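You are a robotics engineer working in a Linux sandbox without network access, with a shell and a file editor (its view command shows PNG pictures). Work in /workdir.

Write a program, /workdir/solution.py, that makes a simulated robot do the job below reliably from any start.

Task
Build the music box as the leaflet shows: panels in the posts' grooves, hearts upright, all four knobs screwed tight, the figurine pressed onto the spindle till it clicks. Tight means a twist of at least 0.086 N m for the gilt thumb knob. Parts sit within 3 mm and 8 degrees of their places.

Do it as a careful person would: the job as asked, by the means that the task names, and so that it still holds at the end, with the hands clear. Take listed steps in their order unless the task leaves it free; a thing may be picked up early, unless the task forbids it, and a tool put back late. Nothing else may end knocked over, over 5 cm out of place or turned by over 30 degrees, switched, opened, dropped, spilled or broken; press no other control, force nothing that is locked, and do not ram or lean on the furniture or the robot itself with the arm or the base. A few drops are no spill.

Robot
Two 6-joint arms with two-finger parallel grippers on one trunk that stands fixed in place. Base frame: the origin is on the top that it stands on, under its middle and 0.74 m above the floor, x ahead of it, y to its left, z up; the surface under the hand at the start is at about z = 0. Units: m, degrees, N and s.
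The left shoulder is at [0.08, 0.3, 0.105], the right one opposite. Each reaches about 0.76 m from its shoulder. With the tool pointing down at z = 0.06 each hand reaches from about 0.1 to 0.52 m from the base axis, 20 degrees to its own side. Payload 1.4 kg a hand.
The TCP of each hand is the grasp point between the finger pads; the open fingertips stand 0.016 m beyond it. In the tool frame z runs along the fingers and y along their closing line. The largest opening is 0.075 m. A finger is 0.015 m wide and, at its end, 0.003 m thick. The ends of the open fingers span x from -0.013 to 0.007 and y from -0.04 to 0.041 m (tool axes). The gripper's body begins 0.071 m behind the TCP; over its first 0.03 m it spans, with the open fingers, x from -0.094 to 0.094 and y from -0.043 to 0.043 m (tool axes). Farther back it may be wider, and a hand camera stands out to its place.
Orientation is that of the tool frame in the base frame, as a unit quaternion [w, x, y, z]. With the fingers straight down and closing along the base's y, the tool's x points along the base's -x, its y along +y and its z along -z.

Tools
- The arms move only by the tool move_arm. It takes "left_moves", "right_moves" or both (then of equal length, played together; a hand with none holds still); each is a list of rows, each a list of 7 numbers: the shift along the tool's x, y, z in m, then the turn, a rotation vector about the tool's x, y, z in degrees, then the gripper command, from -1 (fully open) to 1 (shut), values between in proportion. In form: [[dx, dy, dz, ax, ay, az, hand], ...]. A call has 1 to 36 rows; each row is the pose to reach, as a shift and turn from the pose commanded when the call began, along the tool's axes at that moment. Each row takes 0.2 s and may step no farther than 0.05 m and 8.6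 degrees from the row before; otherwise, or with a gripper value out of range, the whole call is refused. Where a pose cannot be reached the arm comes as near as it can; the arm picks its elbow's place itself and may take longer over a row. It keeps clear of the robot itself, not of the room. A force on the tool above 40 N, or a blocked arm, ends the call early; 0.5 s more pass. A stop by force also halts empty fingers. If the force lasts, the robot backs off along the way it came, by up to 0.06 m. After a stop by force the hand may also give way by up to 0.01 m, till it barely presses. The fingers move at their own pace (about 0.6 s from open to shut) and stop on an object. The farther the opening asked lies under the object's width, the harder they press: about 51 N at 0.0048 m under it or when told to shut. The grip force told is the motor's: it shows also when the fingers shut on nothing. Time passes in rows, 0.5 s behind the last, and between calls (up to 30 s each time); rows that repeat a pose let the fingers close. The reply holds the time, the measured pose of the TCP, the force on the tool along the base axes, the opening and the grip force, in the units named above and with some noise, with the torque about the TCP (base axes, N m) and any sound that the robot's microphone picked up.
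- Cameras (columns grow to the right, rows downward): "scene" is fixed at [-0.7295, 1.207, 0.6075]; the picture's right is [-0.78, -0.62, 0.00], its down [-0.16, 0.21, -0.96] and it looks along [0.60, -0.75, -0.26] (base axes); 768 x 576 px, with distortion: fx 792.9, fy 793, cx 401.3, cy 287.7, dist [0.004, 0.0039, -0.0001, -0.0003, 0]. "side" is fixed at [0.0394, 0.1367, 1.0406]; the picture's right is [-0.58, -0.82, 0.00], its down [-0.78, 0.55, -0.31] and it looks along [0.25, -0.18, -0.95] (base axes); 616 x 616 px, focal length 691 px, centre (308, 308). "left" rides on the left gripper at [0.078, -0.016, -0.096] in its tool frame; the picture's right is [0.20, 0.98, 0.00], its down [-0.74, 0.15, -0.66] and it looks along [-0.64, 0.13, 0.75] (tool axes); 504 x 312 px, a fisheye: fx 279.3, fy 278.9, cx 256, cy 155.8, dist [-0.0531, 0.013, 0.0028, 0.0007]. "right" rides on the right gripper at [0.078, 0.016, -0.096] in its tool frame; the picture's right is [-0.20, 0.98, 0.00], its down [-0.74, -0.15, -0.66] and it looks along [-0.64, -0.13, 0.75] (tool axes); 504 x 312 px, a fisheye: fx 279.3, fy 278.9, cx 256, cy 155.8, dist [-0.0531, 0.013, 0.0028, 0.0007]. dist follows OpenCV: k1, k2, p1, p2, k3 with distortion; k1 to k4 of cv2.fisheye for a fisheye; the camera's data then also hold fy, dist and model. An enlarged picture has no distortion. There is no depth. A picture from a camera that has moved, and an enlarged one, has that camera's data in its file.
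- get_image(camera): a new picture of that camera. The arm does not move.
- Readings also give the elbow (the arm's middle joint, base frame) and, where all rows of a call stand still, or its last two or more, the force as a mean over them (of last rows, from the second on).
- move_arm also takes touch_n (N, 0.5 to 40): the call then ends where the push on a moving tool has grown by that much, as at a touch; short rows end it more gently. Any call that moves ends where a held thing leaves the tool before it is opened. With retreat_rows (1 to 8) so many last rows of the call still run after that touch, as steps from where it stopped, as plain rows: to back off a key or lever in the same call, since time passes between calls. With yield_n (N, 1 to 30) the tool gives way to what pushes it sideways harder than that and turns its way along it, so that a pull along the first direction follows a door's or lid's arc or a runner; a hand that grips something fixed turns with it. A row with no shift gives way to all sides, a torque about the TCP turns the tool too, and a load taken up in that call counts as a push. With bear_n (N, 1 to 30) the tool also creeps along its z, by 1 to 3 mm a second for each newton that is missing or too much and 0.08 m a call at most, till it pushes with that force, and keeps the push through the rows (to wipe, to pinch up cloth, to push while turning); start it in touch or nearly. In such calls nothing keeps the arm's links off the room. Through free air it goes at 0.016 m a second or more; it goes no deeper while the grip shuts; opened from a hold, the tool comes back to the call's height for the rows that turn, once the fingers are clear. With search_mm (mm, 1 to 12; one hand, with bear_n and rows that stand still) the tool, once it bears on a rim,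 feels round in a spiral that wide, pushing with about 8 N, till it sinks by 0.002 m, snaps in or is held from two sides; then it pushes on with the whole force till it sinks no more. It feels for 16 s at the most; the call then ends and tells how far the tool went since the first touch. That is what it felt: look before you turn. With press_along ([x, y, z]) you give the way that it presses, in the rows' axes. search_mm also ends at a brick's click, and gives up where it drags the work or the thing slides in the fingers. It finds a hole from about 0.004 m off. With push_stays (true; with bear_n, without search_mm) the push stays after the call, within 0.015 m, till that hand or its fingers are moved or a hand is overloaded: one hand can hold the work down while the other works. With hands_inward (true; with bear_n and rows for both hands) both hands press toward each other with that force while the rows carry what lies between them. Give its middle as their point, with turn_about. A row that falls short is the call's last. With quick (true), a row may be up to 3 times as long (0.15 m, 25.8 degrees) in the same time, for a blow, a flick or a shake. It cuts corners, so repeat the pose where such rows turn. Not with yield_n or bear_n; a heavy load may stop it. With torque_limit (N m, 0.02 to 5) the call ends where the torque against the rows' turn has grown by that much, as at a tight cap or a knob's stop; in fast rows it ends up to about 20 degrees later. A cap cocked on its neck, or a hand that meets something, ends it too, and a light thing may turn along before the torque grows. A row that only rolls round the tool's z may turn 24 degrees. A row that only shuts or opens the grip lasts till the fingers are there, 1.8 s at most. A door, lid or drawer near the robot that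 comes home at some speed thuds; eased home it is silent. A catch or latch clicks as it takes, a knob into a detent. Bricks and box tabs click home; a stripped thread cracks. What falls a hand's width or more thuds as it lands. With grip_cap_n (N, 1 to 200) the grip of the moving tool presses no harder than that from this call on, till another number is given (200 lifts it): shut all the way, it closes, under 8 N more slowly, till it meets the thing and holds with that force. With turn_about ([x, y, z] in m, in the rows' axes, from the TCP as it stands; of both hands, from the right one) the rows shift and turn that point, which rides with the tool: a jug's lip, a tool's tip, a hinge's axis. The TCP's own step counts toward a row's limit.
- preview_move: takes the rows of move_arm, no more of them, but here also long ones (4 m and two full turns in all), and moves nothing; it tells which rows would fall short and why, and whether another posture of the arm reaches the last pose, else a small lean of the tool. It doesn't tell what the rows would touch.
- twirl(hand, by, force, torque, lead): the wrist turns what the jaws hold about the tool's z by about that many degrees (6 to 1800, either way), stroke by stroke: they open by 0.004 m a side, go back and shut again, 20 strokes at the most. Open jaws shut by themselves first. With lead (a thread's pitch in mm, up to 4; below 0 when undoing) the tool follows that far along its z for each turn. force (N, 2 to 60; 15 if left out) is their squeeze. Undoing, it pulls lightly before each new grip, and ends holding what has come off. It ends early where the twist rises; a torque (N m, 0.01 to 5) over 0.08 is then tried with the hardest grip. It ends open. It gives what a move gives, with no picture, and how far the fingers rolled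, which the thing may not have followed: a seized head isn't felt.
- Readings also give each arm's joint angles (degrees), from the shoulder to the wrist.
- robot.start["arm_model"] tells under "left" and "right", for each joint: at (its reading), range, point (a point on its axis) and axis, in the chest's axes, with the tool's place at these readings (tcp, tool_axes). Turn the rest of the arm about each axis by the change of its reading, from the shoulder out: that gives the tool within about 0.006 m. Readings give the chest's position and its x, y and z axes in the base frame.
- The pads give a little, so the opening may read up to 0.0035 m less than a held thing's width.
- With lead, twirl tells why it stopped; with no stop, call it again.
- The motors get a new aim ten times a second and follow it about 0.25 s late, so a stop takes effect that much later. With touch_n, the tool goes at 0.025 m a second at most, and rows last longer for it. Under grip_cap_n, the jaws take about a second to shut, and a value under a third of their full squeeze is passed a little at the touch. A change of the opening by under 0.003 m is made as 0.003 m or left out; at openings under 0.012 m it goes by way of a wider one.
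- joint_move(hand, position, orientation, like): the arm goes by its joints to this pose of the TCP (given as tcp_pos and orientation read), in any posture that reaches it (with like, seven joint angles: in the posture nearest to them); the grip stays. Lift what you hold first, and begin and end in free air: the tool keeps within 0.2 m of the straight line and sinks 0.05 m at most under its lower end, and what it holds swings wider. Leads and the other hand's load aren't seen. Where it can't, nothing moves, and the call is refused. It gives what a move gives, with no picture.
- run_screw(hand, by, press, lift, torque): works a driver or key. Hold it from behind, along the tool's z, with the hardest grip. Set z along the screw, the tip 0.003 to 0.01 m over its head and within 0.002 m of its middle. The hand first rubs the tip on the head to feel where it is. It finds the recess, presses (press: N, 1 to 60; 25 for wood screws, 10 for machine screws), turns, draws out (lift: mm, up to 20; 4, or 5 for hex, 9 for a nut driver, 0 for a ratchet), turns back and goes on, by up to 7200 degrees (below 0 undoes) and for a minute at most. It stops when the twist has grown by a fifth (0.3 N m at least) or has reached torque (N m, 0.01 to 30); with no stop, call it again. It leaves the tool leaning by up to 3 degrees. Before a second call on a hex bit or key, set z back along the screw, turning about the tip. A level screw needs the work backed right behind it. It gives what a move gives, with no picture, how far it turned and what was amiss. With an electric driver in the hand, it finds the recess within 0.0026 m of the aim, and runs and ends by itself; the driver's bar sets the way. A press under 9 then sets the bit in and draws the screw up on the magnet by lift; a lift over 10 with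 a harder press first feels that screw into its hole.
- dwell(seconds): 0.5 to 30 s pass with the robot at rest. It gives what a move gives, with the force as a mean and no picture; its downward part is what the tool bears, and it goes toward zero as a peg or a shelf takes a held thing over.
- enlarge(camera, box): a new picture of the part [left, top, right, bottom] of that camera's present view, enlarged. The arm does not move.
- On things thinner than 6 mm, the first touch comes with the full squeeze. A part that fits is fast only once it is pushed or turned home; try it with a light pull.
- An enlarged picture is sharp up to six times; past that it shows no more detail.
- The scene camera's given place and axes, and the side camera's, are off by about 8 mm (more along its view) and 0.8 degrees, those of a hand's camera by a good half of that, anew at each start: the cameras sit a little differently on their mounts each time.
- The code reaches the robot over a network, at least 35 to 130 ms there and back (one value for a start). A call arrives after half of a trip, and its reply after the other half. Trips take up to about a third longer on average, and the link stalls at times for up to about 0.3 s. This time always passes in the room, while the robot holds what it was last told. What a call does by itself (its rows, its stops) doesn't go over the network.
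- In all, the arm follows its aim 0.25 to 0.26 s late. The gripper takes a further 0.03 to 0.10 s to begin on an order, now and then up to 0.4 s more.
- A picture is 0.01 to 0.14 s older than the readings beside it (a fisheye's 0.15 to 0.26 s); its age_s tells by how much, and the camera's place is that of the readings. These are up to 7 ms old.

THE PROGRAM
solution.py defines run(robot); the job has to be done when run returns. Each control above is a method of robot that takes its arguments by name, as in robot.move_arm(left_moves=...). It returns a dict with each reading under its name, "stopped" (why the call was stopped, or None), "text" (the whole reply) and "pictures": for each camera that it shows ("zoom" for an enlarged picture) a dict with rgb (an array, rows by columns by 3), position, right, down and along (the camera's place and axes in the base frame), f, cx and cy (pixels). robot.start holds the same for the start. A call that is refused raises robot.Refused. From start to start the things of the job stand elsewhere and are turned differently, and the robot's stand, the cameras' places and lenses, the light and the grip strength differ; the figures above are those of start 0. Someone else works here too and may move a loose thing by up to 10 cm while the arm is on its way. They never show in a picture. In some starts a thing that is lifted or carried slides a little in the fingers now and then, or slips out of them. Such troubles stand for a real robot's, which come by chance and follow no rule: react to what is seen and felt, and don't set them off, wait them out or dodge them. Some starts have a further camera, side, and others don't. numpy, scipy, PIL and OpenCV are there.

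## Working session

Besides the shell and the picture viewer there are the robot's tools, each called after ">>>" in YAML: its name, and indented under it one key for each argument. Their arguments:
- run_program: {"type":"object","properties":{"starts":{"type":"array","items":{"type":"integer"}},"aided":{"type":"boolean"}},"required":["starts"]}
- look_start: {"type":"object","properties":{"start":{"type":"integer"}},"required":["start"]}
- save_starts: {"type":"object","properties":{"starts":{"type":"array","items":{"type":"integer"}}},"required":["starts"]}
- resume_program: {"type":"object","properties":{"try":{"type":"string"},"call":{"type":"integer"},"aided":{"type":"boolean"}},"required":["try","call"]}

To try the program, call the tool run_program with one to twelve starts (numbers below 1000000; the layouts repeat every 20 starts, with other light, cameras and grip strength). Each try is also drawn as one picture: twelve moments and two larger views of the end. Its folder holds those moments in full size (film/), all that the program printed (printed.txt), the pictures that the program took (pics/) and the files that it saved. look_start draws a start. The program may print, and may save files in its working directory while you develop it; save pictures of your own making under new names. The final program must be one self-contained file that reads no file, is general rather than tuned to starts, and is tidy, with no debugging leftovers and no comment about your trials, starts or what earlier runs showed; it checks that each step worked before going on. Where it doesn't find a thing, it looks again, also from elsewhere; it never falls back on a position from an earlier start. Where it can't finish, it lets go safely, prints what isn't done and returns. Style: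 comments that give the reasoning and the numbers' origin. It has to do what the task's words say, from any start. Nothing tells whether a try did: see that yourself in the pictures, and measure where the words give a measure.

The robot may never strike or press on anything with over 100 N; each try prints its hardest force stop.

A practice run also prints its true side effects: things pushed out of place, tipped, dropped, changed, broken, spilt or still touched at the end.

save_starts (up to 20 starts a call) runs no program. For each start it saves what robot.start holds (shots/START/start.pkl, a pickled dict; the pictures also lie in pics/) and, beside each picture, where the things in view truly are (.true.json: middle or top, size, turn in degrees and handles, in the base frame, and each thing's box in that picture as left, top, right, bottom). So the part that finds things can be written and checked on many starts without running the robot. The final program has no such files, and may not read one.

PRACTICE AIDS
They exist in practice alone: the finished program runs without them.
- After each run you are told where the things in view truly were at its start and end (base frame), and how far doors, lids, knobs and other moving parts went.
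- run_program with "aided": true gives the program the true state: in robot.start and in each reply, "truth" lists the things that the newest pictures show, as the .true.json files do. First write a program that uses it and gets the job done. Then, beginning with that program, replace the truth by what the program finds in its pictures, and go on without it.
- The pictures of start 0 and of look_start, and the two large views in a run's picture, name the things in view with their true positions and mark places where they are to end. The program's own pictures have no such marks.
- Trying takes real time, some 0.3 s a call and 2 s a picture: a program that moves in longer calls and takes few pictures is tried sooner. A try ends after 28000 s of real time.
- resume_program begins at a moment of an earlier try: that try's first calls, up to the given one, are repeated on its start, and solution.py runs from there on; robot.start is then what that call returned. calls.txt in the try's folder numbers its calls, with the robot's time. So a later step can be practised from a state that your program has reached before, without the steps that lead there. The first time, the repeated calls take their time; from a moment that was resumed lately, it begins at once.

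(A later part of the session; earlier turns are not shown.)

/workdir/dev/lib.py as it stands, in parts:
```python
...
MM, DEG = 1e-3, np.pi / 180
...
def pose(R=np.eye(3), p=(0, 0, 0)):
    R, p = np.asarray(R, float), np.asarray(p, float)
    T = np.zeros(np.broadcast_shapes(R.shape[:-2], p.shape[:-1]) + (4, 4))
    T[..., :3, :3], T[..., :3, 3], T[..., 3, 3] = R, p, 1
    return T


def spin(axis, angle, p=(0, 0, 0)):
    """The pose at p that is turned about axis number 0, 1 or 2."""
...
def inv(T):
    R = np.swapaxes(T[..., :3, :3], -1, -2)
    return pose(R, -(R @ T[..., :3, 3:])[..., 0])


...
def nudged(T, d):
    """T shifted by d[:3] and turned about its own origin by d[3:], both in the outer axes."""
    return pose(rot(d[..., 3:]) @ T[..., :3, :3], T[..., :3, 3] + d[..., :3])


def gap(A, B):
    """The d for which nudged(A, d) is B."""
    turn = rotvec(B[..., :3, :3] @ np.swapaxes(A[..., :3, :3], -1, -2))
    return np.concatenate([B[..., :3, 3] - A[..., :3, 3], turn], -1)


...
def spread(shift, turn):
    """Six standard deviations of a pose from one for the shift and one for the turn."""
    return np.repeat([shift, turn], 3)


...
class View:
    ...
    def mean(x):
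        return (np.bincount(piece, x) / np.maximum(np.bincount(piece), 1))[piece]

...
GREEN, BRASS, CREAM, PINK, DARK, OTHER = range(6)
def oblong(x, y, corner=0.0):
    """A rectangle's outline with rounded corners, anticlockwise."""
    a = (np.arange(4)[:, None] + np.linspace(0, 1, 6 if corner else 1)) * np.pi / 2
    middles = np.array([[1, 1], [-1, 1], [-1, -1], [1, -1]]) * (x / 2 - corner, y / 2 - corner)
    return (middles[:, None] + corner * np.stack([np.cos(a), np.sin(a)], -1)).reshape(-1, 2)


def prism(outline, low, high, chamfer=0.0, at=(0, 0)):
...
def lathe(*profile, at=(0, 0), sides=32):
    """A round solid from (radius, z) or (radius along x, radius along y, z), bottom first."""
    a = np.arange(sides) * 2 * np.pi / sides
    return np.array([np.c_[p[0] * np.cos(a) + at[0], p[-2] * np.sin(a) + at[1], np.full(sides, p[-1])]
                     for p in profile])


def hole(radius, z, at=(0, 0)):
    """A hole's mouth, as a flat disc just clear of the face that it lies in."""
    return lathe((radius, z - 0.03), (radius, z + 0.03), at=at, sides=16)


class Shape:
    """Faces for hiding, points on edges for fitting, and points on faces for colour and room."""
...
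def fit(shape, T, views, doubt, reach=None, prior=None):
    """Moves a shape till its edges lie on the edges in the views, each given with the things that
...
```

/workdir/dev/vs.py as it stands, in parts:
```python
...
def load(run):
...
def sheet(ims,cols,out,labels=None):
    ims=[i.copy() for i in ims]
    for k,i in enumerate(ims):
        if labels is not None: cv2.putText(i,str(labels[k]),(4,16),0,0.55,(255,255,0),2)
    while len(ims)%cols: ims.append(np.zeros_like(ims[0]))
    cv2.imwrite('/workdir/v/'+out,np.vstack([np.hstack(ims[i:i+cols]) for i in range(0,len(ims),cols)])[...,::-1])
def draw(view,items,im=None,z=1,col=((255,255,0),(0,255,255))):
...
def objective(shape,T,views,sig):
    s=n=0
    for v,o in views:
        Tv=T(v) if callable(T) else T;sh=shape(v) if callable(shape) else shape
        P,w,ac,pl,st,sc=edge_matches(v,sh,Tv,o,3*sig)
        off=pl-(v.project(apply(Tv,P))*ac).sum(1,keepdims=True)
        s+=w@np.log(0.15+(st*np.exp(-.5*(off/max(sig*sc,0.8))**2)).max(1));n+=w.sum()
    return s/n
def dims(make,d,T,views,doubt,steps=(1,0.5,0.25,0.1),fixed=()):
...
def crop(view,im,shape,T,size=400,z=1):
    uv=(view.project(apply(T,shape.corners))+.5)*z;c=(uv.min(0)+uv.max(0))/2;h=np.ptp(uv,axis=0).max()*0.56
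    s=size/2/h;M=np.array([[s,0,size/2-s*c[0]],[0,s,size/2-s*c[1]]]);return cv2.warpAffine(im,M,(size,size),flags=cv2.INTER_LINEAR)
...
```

View /workdir/v/a.png

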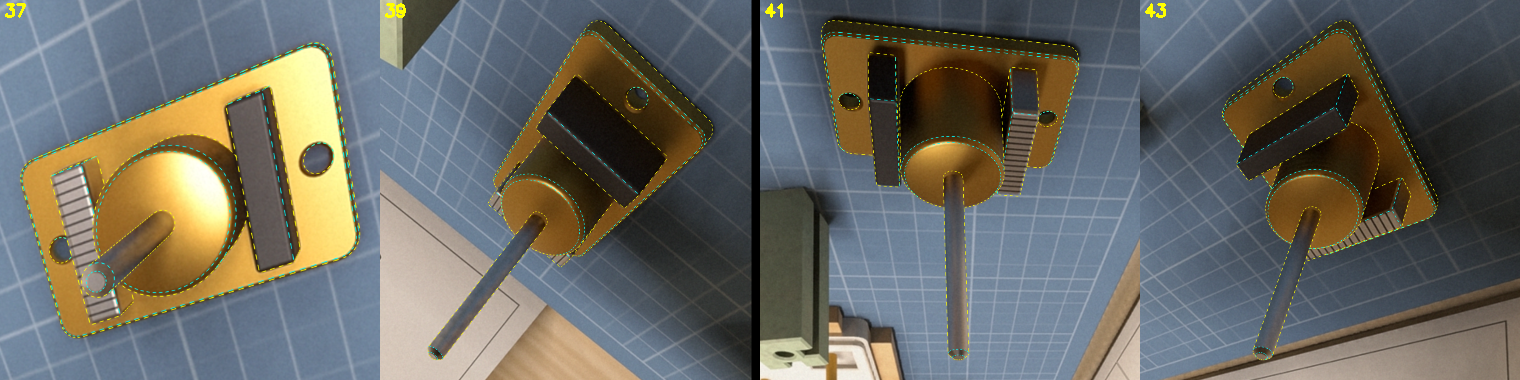

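```bash
cd /workdir/dev; cat > m2.py <<'E'
from vs import *
A,B,C=load('006_start0'),load('007_start0'),load('008_start0')
vv=lambda V,ks,o=():[(V[k],list(o)) for k in ks]
flat=np.r_[3*MM,3*MM,0.02*MM,0.02*DEG,0.02*DEG,5*DEG];free=spread(3*MM,5*DEG)
ims=[]
def keep(views,sh,T,ks):
    ims.extend(crop(views[k][0],draw(views[k][0],[(sh,T)]+views[k][1],z=2),sh,T,380,2) for k in ks)
Q=[(1,1),(-1,1),(-1,-1),(1,-1)]
def plinth(X,Y,cr,z1,i,z2,px,py,rr,top,tc,pw,piny,pinr,pint,pc,fw,fh,fx,fy,fg):
    return Shape((CREAM,prism(oblong(X,Y,cr),18,z1)),(CREAM,prism(oblong(X-2*i,Y-2*i,cr-1),z1,z2)),
      *[(BRASS,lathe((rr,z2),(rr,top-tc),(rr-tc*.7,top),at=(a*px,b*py),sides=16)) for a,b in Q],
      *[(CREAM,prism(oblong(pw,pw),z2,z2+.03,at=(a*px,b*py))) for a,b in Q],
      *[(BRASS,lathe((pinr,z2),(pinr,pint-pc),(0.8,pint),at=(0,b*piny),sides=16)) for b in (1,-1)],
      *[(OTHER,prism(oblong(fw,fy),18,fh,at=(a*(X/2+fg+fw/2),0))) for a in (1,-1)],*[(OTHER,prism(oblong(fx,fw),18,fh,at=(0,a*(Y/2+fg+fw/2)))) for a in (1,-1)])
views=vv(A,[15,17,19,21,23,25,27,29,31])
d,T=dims(plinth,dict(X=108,Y=132,cr=6,z1=27,i=3,z2=30,px=36,py=48,rr=2.5,top=91,tc=1.5,pw=21,piny=25.5,pinr=2,pint=38,pc=1.5,fw=8,fh=26,fx=88,fy=112,fg=0.3),pose(),views,None)
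keep(views,plinth(**d),T,[1,5,6])
def deck(L,W,cr,t,c,hx,hy,hr,R,H,hc,r0):
    return Shape((CREAM,prism(oblong(L,W,cr),0,t,c)),*[(DARK,hole(hr,t,(a*hx,b*hy))) for a,b in Q],(CREAM,lathe((R,t),(R,H-hc),(R-hc,H))),(DARK,hole(r0,H)),spacing=3)
views=vv(B,range(15,34,2))
d,T=dims(deck,dict(L=126,W=102,cr=8,t=5,c=0.7,hx=48,hy=36,hr=3.2,R=20,H=17,hc=0.7,r0=3.5),spin(2,-90*DEG,(.04,-.225,.018)),views,flat)
keep(views,deck(**d),T,[2])
def knob(n,nz,R,z1,z2,r3,z3,r4,z4,H):
    return Shape((BRASS,lathe((n,0),(n,nz),(R-1,nz+.3),(R,z1),(R,z2),(r3,z3),(r4,z4),(2,H))))
views=vv(B,[53,55,57,59])
d,T=dims(knob,dict(n=7,nz=6,R=10,z1=7.5,z2=16,r3=9,z3=18,r4=6,z4=19.3,H=20),pose(p=(-.075,-.15,.018)),views,flat)
keep(views,knob(**d),T,[2])
def panel(L,t,H,R,cz,sw,sl,sh):
    return Shape((PINK,prism(oblong(L,t),0,H)),(OTHER,prism(oblong(sl,sw),0,sh)))
views=vv(C,range(29,48,2))
d,T=dims(panel,dict(L=84,t=4,H=46,R=18,cz=23,sw=20,sl=104,sh=10),spin(2,-90*DEG,(.015,.31,.018)),views,flat,fixed=('R','cz'))
keep(views,panel(**d),T,[2])
views=vv(C,range(49,64,2))
d,T=dims(panel,dict(L=60,t=4,H=46,R=18,cz=23,sw=20,sl=104,sh=10),spin(2,-90*DEG,(-.105,.31,.018)),views,flat,fixed=('R','cz'))
keep(views,panel(**d),T,[3])
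Z=[9,15,21,27,32,34,39,45,51,56,59.5,61,63]
def fig(R,h,**k):
    return Shape((PINK,lathe((R-.8,0),(R,.8),(R,h-.8),(R-.8,h))),(DARK,hole(2.8,0)),(CREAM,lathe(*[(k['a%d'%i],k['b%d'%i] if i>4 else k['a%d'%i],z if i else h) for i,z in enumerate(Z)])))
f0=dict(R=20,h=9)
for i,(a,b) in enumerate(zip([16.5,16.5,15,12.5,9,7.5,8,9.5,11.5,11.5,8,4,3.5],[0]*5+[6.5,7,8,8.5,7,4.5,3.5,3])):
    f0['a%d'%i]=a
    if i>4:f0['b%d'%i]=b
views=vv(B,range(35,52,2));sh=fig(**f0);res=[]
for yaw in range(0,360,30):
  for roll in (0,45,90,135):
    T=pose(p=(.131,-.225,.034))@spin(2,yaw*DEG)@spin(1,100*DEG)@spin(2,roll*DEG)@pose(p=-sh.middle)
    T,_,sc=fit(sh,T,views[:4],np.diag(spread(4*MM,15*DEG)**2));res.append((sc,yaw,roll,T))
res.sort(key=lambda r:-r[0]);print([(round(r[0],2),r[1],r[2]) for r in res[:6]])
d,T=dims(fig,f0,res[0][3],views,spread(2*MM,8*DEG))
keep(views,fig(**d),T,[0,1,2,3,7])
sheet(ims,4,'a.png')
E
time python3 m2.py
```

```text
{'X': 108.75, 'Y': 132.85, 'cr': 7.2, 'z1': 25.35, 'i': 1.6, 'z2': 30.4, 'px': 35.9, 'py': 47.9, 'rr': 2.4, 'top': 91.25, 'tc': 1.3, 'pw': 21.25, 'piny': 24.85, 'pinr': 1.9, 'pint': 40.25, 'pc': 1.4, 'fw': 9, 'fh': 25.9, 'fx': 87.65, 'fy': 111.25, 'fg': 0.3} -0.463
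T [  40.21 -224.68   18.  ] [  0.03   0.05 -90.  ] found 0.71
{'L': 126.15, 'W': 102.1, 'cr': 8.15, 't': 4.9, 'c': 0.6, 'hx': 48.1, 'hy': 36, 'hr': 3.1, 'R': 21.9, 'H': 16.5, 'hc': 0.8, 'r0': 3.9} -0.292
T [ -74.71 -149.75   17.93] [-0.01 -0.    7.4 ] found 0.79
{'n': 7, 'nz': 7.0, 'R': 9.9, 'z1': 7.05, 'z2': 15.95, 'r3': 8.25, 'z3': 18, 'r4': 5.45, 'z4': 19.3, 'H': 21} -0.095
T [ 15.16 310.22  18.38] [ -0.1    0.03 -90.  ] found 0.66
{'L': 84.1, 't': 4.0, 'H': 46.1, 'R': 18, 'cz': 23, 'sw': 22.1, 'sl': 102.7, 'sh': 11} -0.455
T [-104.76  310.27   18.47] [  0.03  -0.02 -90.  ] found 0.82
{'L': 60.05, 't': 4, 'H': 46.1, 'R': 18, 'cz': 23, 'sw': 22, 'sl': 109.9, 'sh': 11} -0.116
[(np.float64(0.39), 150, 45), (np.float64(0.38), 150, 0), (np.float64(0.38), 150, 135), (np.float64(0.35), 150, 90), (np.float64(0.17), 180, 45), (np.float64(0.17), 180, 135)]
T [ 158.99 -237.76   39.53] [-123.78   27.84  103.6 ] found 0.63
{'R': 20, 'h': 11, 'a0': 16.35, 'a1': 16.6, 'a2': 15.25, 'a3': 13.0, 'a4': 9.75, 'a5': 8.25, 'b5': 6.15, 'a6': 7.85, 'b6': 6.2, 'a7': 9.4, 'b7': 6.9, 'a8': 11.75, 'b8': 7.5, 'a9': 12.85, 'b9': 6.4, 'a10': 10.75, 'b10': 5.0, 'a11': 5.6, 'b11': 4.0, 'a12': 4.0, 'b12': 3.5} -0.448
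real	0m36.330s
user	0m52.416s
sys	0m0.196s
```

View /workdir/v/a.png

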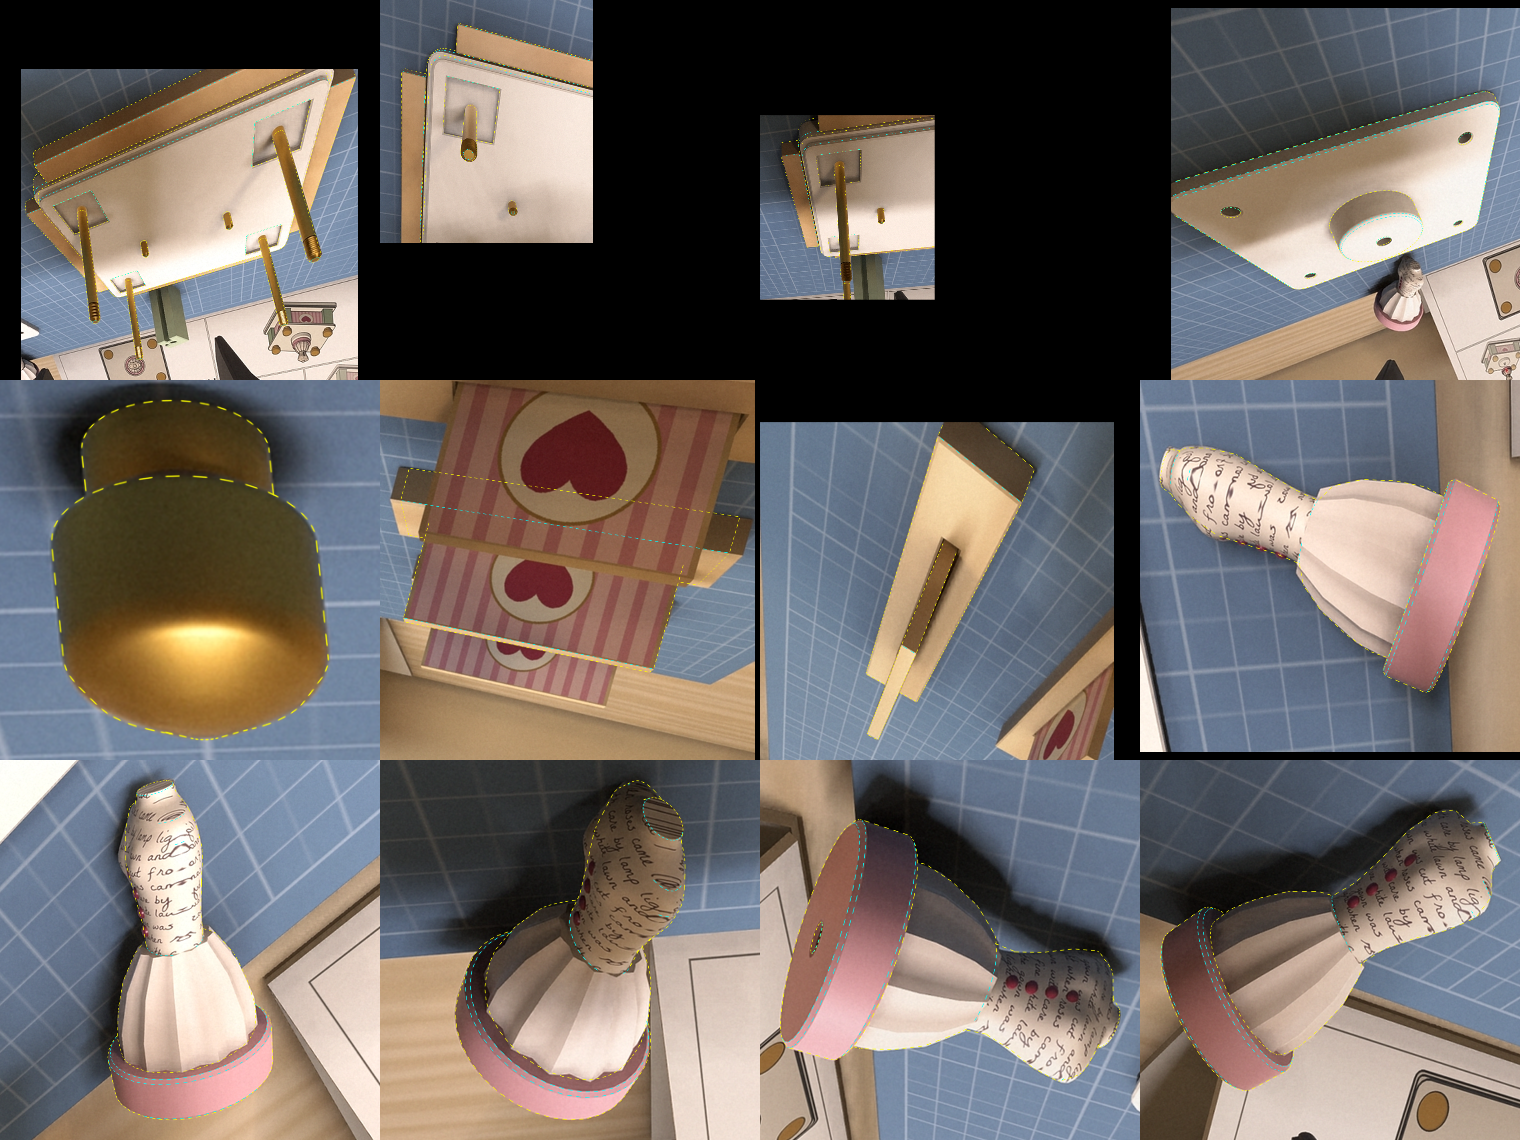

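```bash
cd /workdir/dev
cat > m3.py <<'E'
from vs import *
A=load('006_start0');t=pickle.load(open('../runs/006_start0/tags.pkl','rb'))
Z=[-56,-48,-38,-26,-12,0,14.5,16]
f0={}
for i,(a,b,c) in enumerate(zip([-75,-55,-42,-33,-23,-16,-7,-5],[12,11,10,9,8,6.5,5,3.5],[18,16,13,10,6.5,4.5,3,2.5])):f0.update({'a%d'%i:a,'b%d'%i:b,'t%d'%i:c})
f0.update(g=0,zt=16)
def fingers(w,g,zt,**k):
    out=[]
    for s in (1,-1):
        R=[]
        for i,z in enumerate(Z):
            a,b,t=k['a%d'%i],k['b%d'%i],k['t%d'%i];y0,y1=sorted((s*(w/2+g),s*(w/2+g+t)))
            zz=z+(zt-16)*(z>5)
            R.append([(b,y1,zz),(a,y1,zz),(a,y0,zz),(b,y0,zz)])
        out.append((DARK,np.array(R,float)))
    return Shape(*out)
ext=[]
for a,b in t['grip']:
    v=A[b];v.T=inv(A.meta[a]['tool'])@v.T;v.width=A.meta[a]['width'];ext.append(v)
own=[]
for r in ('005_start0','005_start20'):
    V=load(r)
    for k,m in enumerate(V.meta):
        if m['f']>400 or abs(m['width']-.075)>.003: print(r,k,m['hand'],int(m['f']),m['width'])
if __name__=='__main__':
    sheet([draw(v,[(fingers(v.width/MM,**f0),pose())]) for v in ext],3,'a.png')
E
python3 m3.py
```

```text
005_start0 8 left 612 0.0749
005_start0 9 left 612 0.04
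005_start0 10 left 1017 0.0198
005_start0 11 left 1017 0.0
005_start0 18 right 575 0.0749
005_start0 19 right 575 0.04
005_start0 20 right 957 0.0198
005_start0 21 right 957 0.0
005_start0 22 right 618 0.0746
005_start0 23 right 610 0.0746
005_start0 24 right 615 0.0746
005_start0 25 right 609 0.0746
005_start0 26 right 613 0.0746
005_start0 27 right 609 0.0746
005_start0 28 right 615 0.0746
005_start0 29 right 600 0.0746
005_start0 30 right 613 0.0746
005_start0 31 right 607 0.0746
005_start0 32 right 615 0.0746
005_start0 33 right 608 0.0746
005_start0 34 right 612 0.0746
005_start0 35 right 603 0.0746
005_start0 36 right 614 0.0746
005_start0 37 right 605 0.0746
005_start20 8 left 577 0.0749
005_start20 9 left 577 0.0402
005_start20 10 left 962 0.0199
005_start20 11 left 955 0.0
005_start20 18 right 594 0.0749
005_start20 19 right 594 0.0402
005_start20 20 right 987 0.0199
005_start20 21 right 987 0.0
005_start20 22 right 637 0.0745
005_start20 23 right 617 0.0745
005_start20 24 right 634 0.0745
005_start20 25 right 620 0.0745
005_start20 26 right 628 0.0745
005_start20 27 right 624 0.0745
005_start20 28 right 632 0.0745
005_start20 29 right 620 0.0745
005_start20 30 right 632 0.0745
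005_start20 31 right 624 0.0745
005_start20 32 right 632 0.0745
005_start20 33 right 624 0.0745
005_start20 34 right 632 0.0745
005_start20 35 right 624 0.0745
005_start20 36 right 632 0.0745
005_start20 37 right 621 0.0745
```

View /workdir/v/a.png

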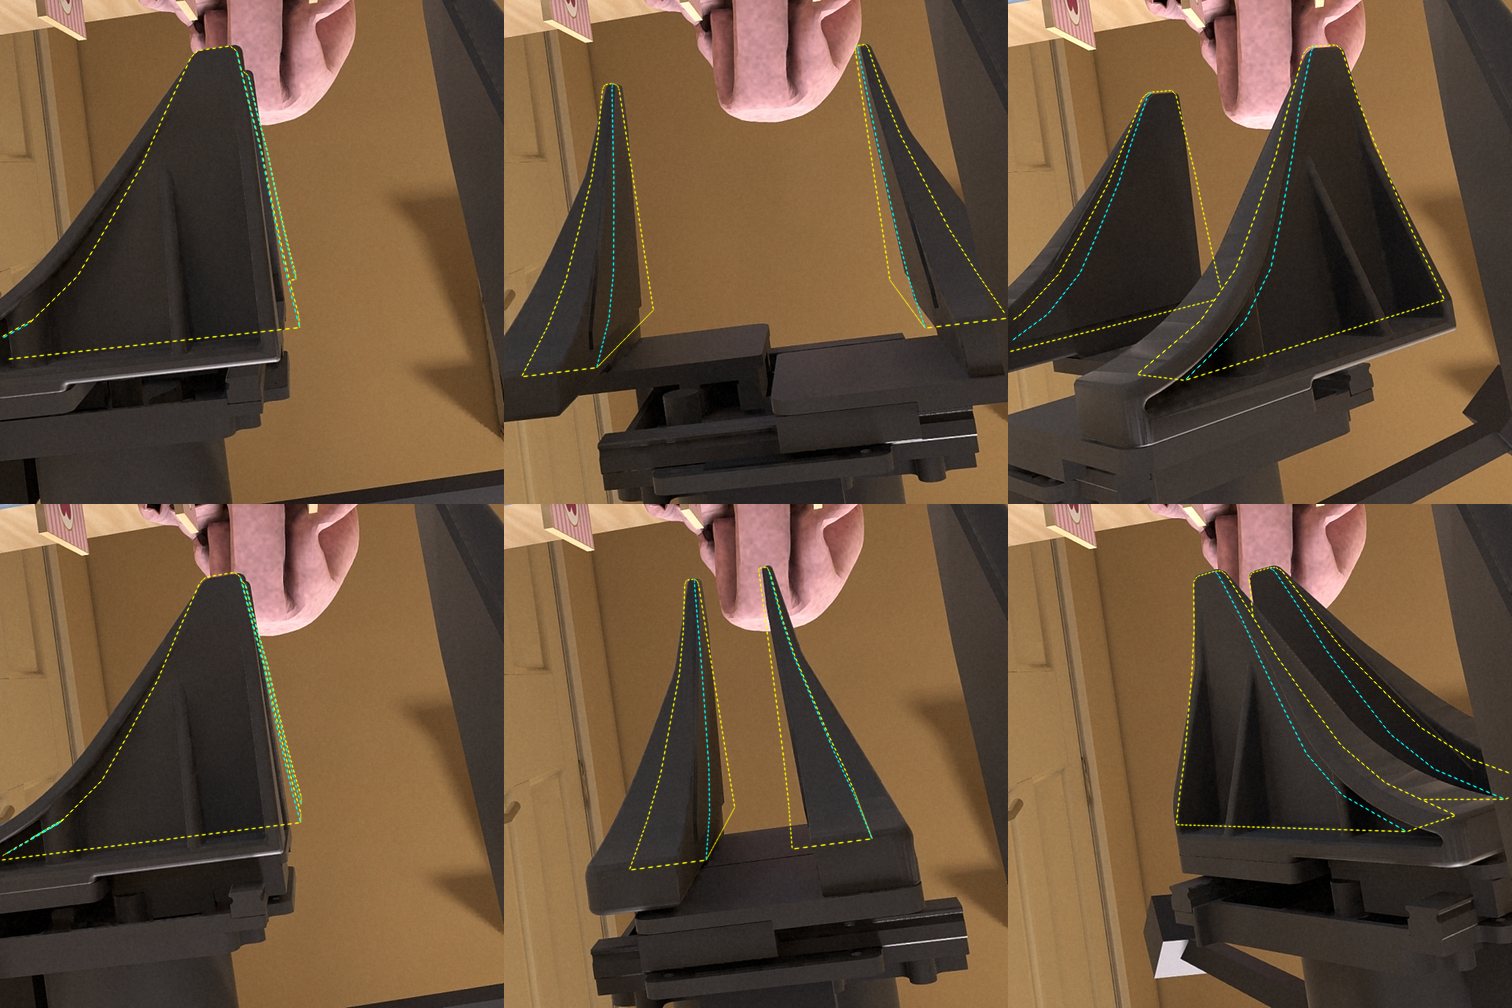

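```bash
cd /workdir/dev; cat > m3.py <<'E'
from vs import *
A=load('006_start0');t=pickle.load(open('../runs/006_start0/tags.pkl','rb'))
Z=[-58,-48,-38,-26,-12,-4,14.5,16]
f0={}
for i,(a,b,c) in enumerate(zip([-82,-62,-47,-37,-26,-20,-7,-5],[8,8,7.5,7,6.5,6,5,3.5],[24,20,16.5,13,8,5.5,3,2.5])):f0.update({'a%d'%i:a,'b%d'%i:b,'t%d'%i:c})
f0.update(g=0,g0=3.5,zt=16)
def fingers(w,g,g0,zt,**k):
    out=[]
    for s in (1,-1):
        R=[]
        for i,z in enumerate(Z):
            a,b,t=k['a%d'%i],k['b%d'%i],k['t%d'%i];y0,y1=sorted((s*(w/2+g+(g0-g)*(16-z)/74),s*(w/2+t)))
            zz=z+(zt-16)*(z>5)
            R.append([(b,y1,zz),(a,y1,zz),(a,y0,zz),(b,y0,zz)])
        out.append((DARK,np.array(R,float)))
    return Shape(*out)
ext=[]
for a,b in t['grip']:
    v=A[b];v.T=inv(A.meta[a]['tool'])@v.T;v.width=A.meta[a]['width'];v.grp=('e',b);ext.append(v)
own=[]
for r in ('005_start0','005_start20'):
    V=load(r)
    for k in (8,9,10,11,18,19,20,21):
        v=V[k];v.T=[m for m in V.meta if m['hand']==v.name][-1]['mount'];v.grp=(r,v.name);own.append(v)
allv=ext+own
d=dict(f0);off={v.grp:pose() for v in allv}
def obj(d,sig):
    c={}
    def sh(v):
        w=round(v.width/MM,1)
        if w not in c:c[w]=fingers(w,**d)
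        return c[w]
    return objective(sh,lambda v:off[v.grp],[(v,[]) for v in allv],sig)
for st in (2,1,0.5,0.25,0.1):
    for g in off:
        Ts=[]
        vs=[v for v in allv if v.grp==g]
        if st>1: continue
        v=vs[0]
        doubt=spread(0.7*MM,0.3*DEG) if g[0]=='e' else np.r_[0.15*MM,0.5*MM,0.3*MM,0.1*DEG,0.1*DEG,0.6*DEG]
        ds=[gap(pose(),fit(fingers(v.width/MM,**d),off[g],[(v,[])],np.diag(doubt**2),2*MM,pose())[0]) for v in vs]
        off[g]=nudged(pose(),np.mean(ds,0))
        if st==0.1:print(g,np.mean(ds,0)/spread(MM,DEG),np.std(ds,0)/spread(MM,DEG))
    sig=max(st*.7,.25)*MM;best=obj(d,sig)
    for k in d:
        for sg in (1,-1):
            mv=False
            while True:
                e=dict(d);e[k]=round(e[k]+sg*st,2);o=obj(e,sig)
                if not o>best+1e-4:break
                d,best,mv=e,o,True
            if mv:break
    print(st,best,flush=True)
print(d)
sheet([cv2.resize(draw(v,[(fingers(v.width/MM,**d),off[v.grp])]),(380,380)) for v in (ext[0],ext[4],ext[2],own[0],own[1],own[3],own[4],own[6])],4,'a.png')
E
time python3 m3.py
```

```text
2 -0.22230741930291126
1 -0.2828382157008558
0.5 -0.5280338378549614
0.25 -0.6289580444174806
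('e', 50) [-0.96 -1.01 -0.61  0.15 -0.02  1.48] [0. 0. 0. 0. 0. 0.]
('e', 53) [ 0.57 -0.86  1.15  0.12 -0.01 -0.35] [0. 0. 0. 0. 0. 0.]
('e', 56) [-0.39 -0.4  -1.22 -0.2  -0.22  0.09] [0. 0. 0. 0. 0. 0.]
('e', 59) [-0.19 -0.33 -1.2   0.23  0.01  0.28] [0. 0. 0. 0. 0. 0.]
('e', 62) [ 1.18 -0.98  1.64  0.12  0.01 -0.26] [0. 0. 0. 0. 0. 0.]
('e', 65) [ 1.92 -2.55  0.77  0.4  -0.04 -1.08] [0. 0. 0. 0. 0. 0.]
('005_start0', 'left') [-0.04 -0.64  0.18 -0.08 -0.04 -0.05] [0.15 0.07 0.35 0.11 0.02 0.36]
('005_start0', 'right') [-0.2  -0.59 -1.03  0.17  0.03 -0.81] [0.22 0.14 0.3  0.08 0.04 0.54]
('005_start20', 'left') [-0.25 -0.54 -0.62 -0.1  -0.    0.07] [0.14 0.13 0.31 0.09 0.03 0.43]
('005_start20', 'right') [-0.11 -0.36 -0.32  0.08 -0.   -0.62] [0.16 0.09 0.25 0.04 0.04 0.53]
0.1 -0.6410271235757451
{'a0': -63.15, 'b0': 5.95, 't0': 26.9, 'a1': -63.0, 'b1': 5.85, 't1': 22, 'a2': -55.75, 'b2': 7.85, 't2': 16.75, 'a3': -43.7, 'b3': 6.95, 't3': 13.1, 'a4': -30.65, 'b4': 5.85, 't4': 8, 'a5': -24.2, 'b5': 6.95, 't5': 5.8, 'a6': -6.9, 'b6': 6.2, 't6': 3, 'a7': -4.25, 'b7': 6.55, 't7': 2.75, 'g': -0.5, 'g0': 3.4, 'zt': 14.75}
real	0m13.925s
user	0m13.714s
sys	0m0.222s
```

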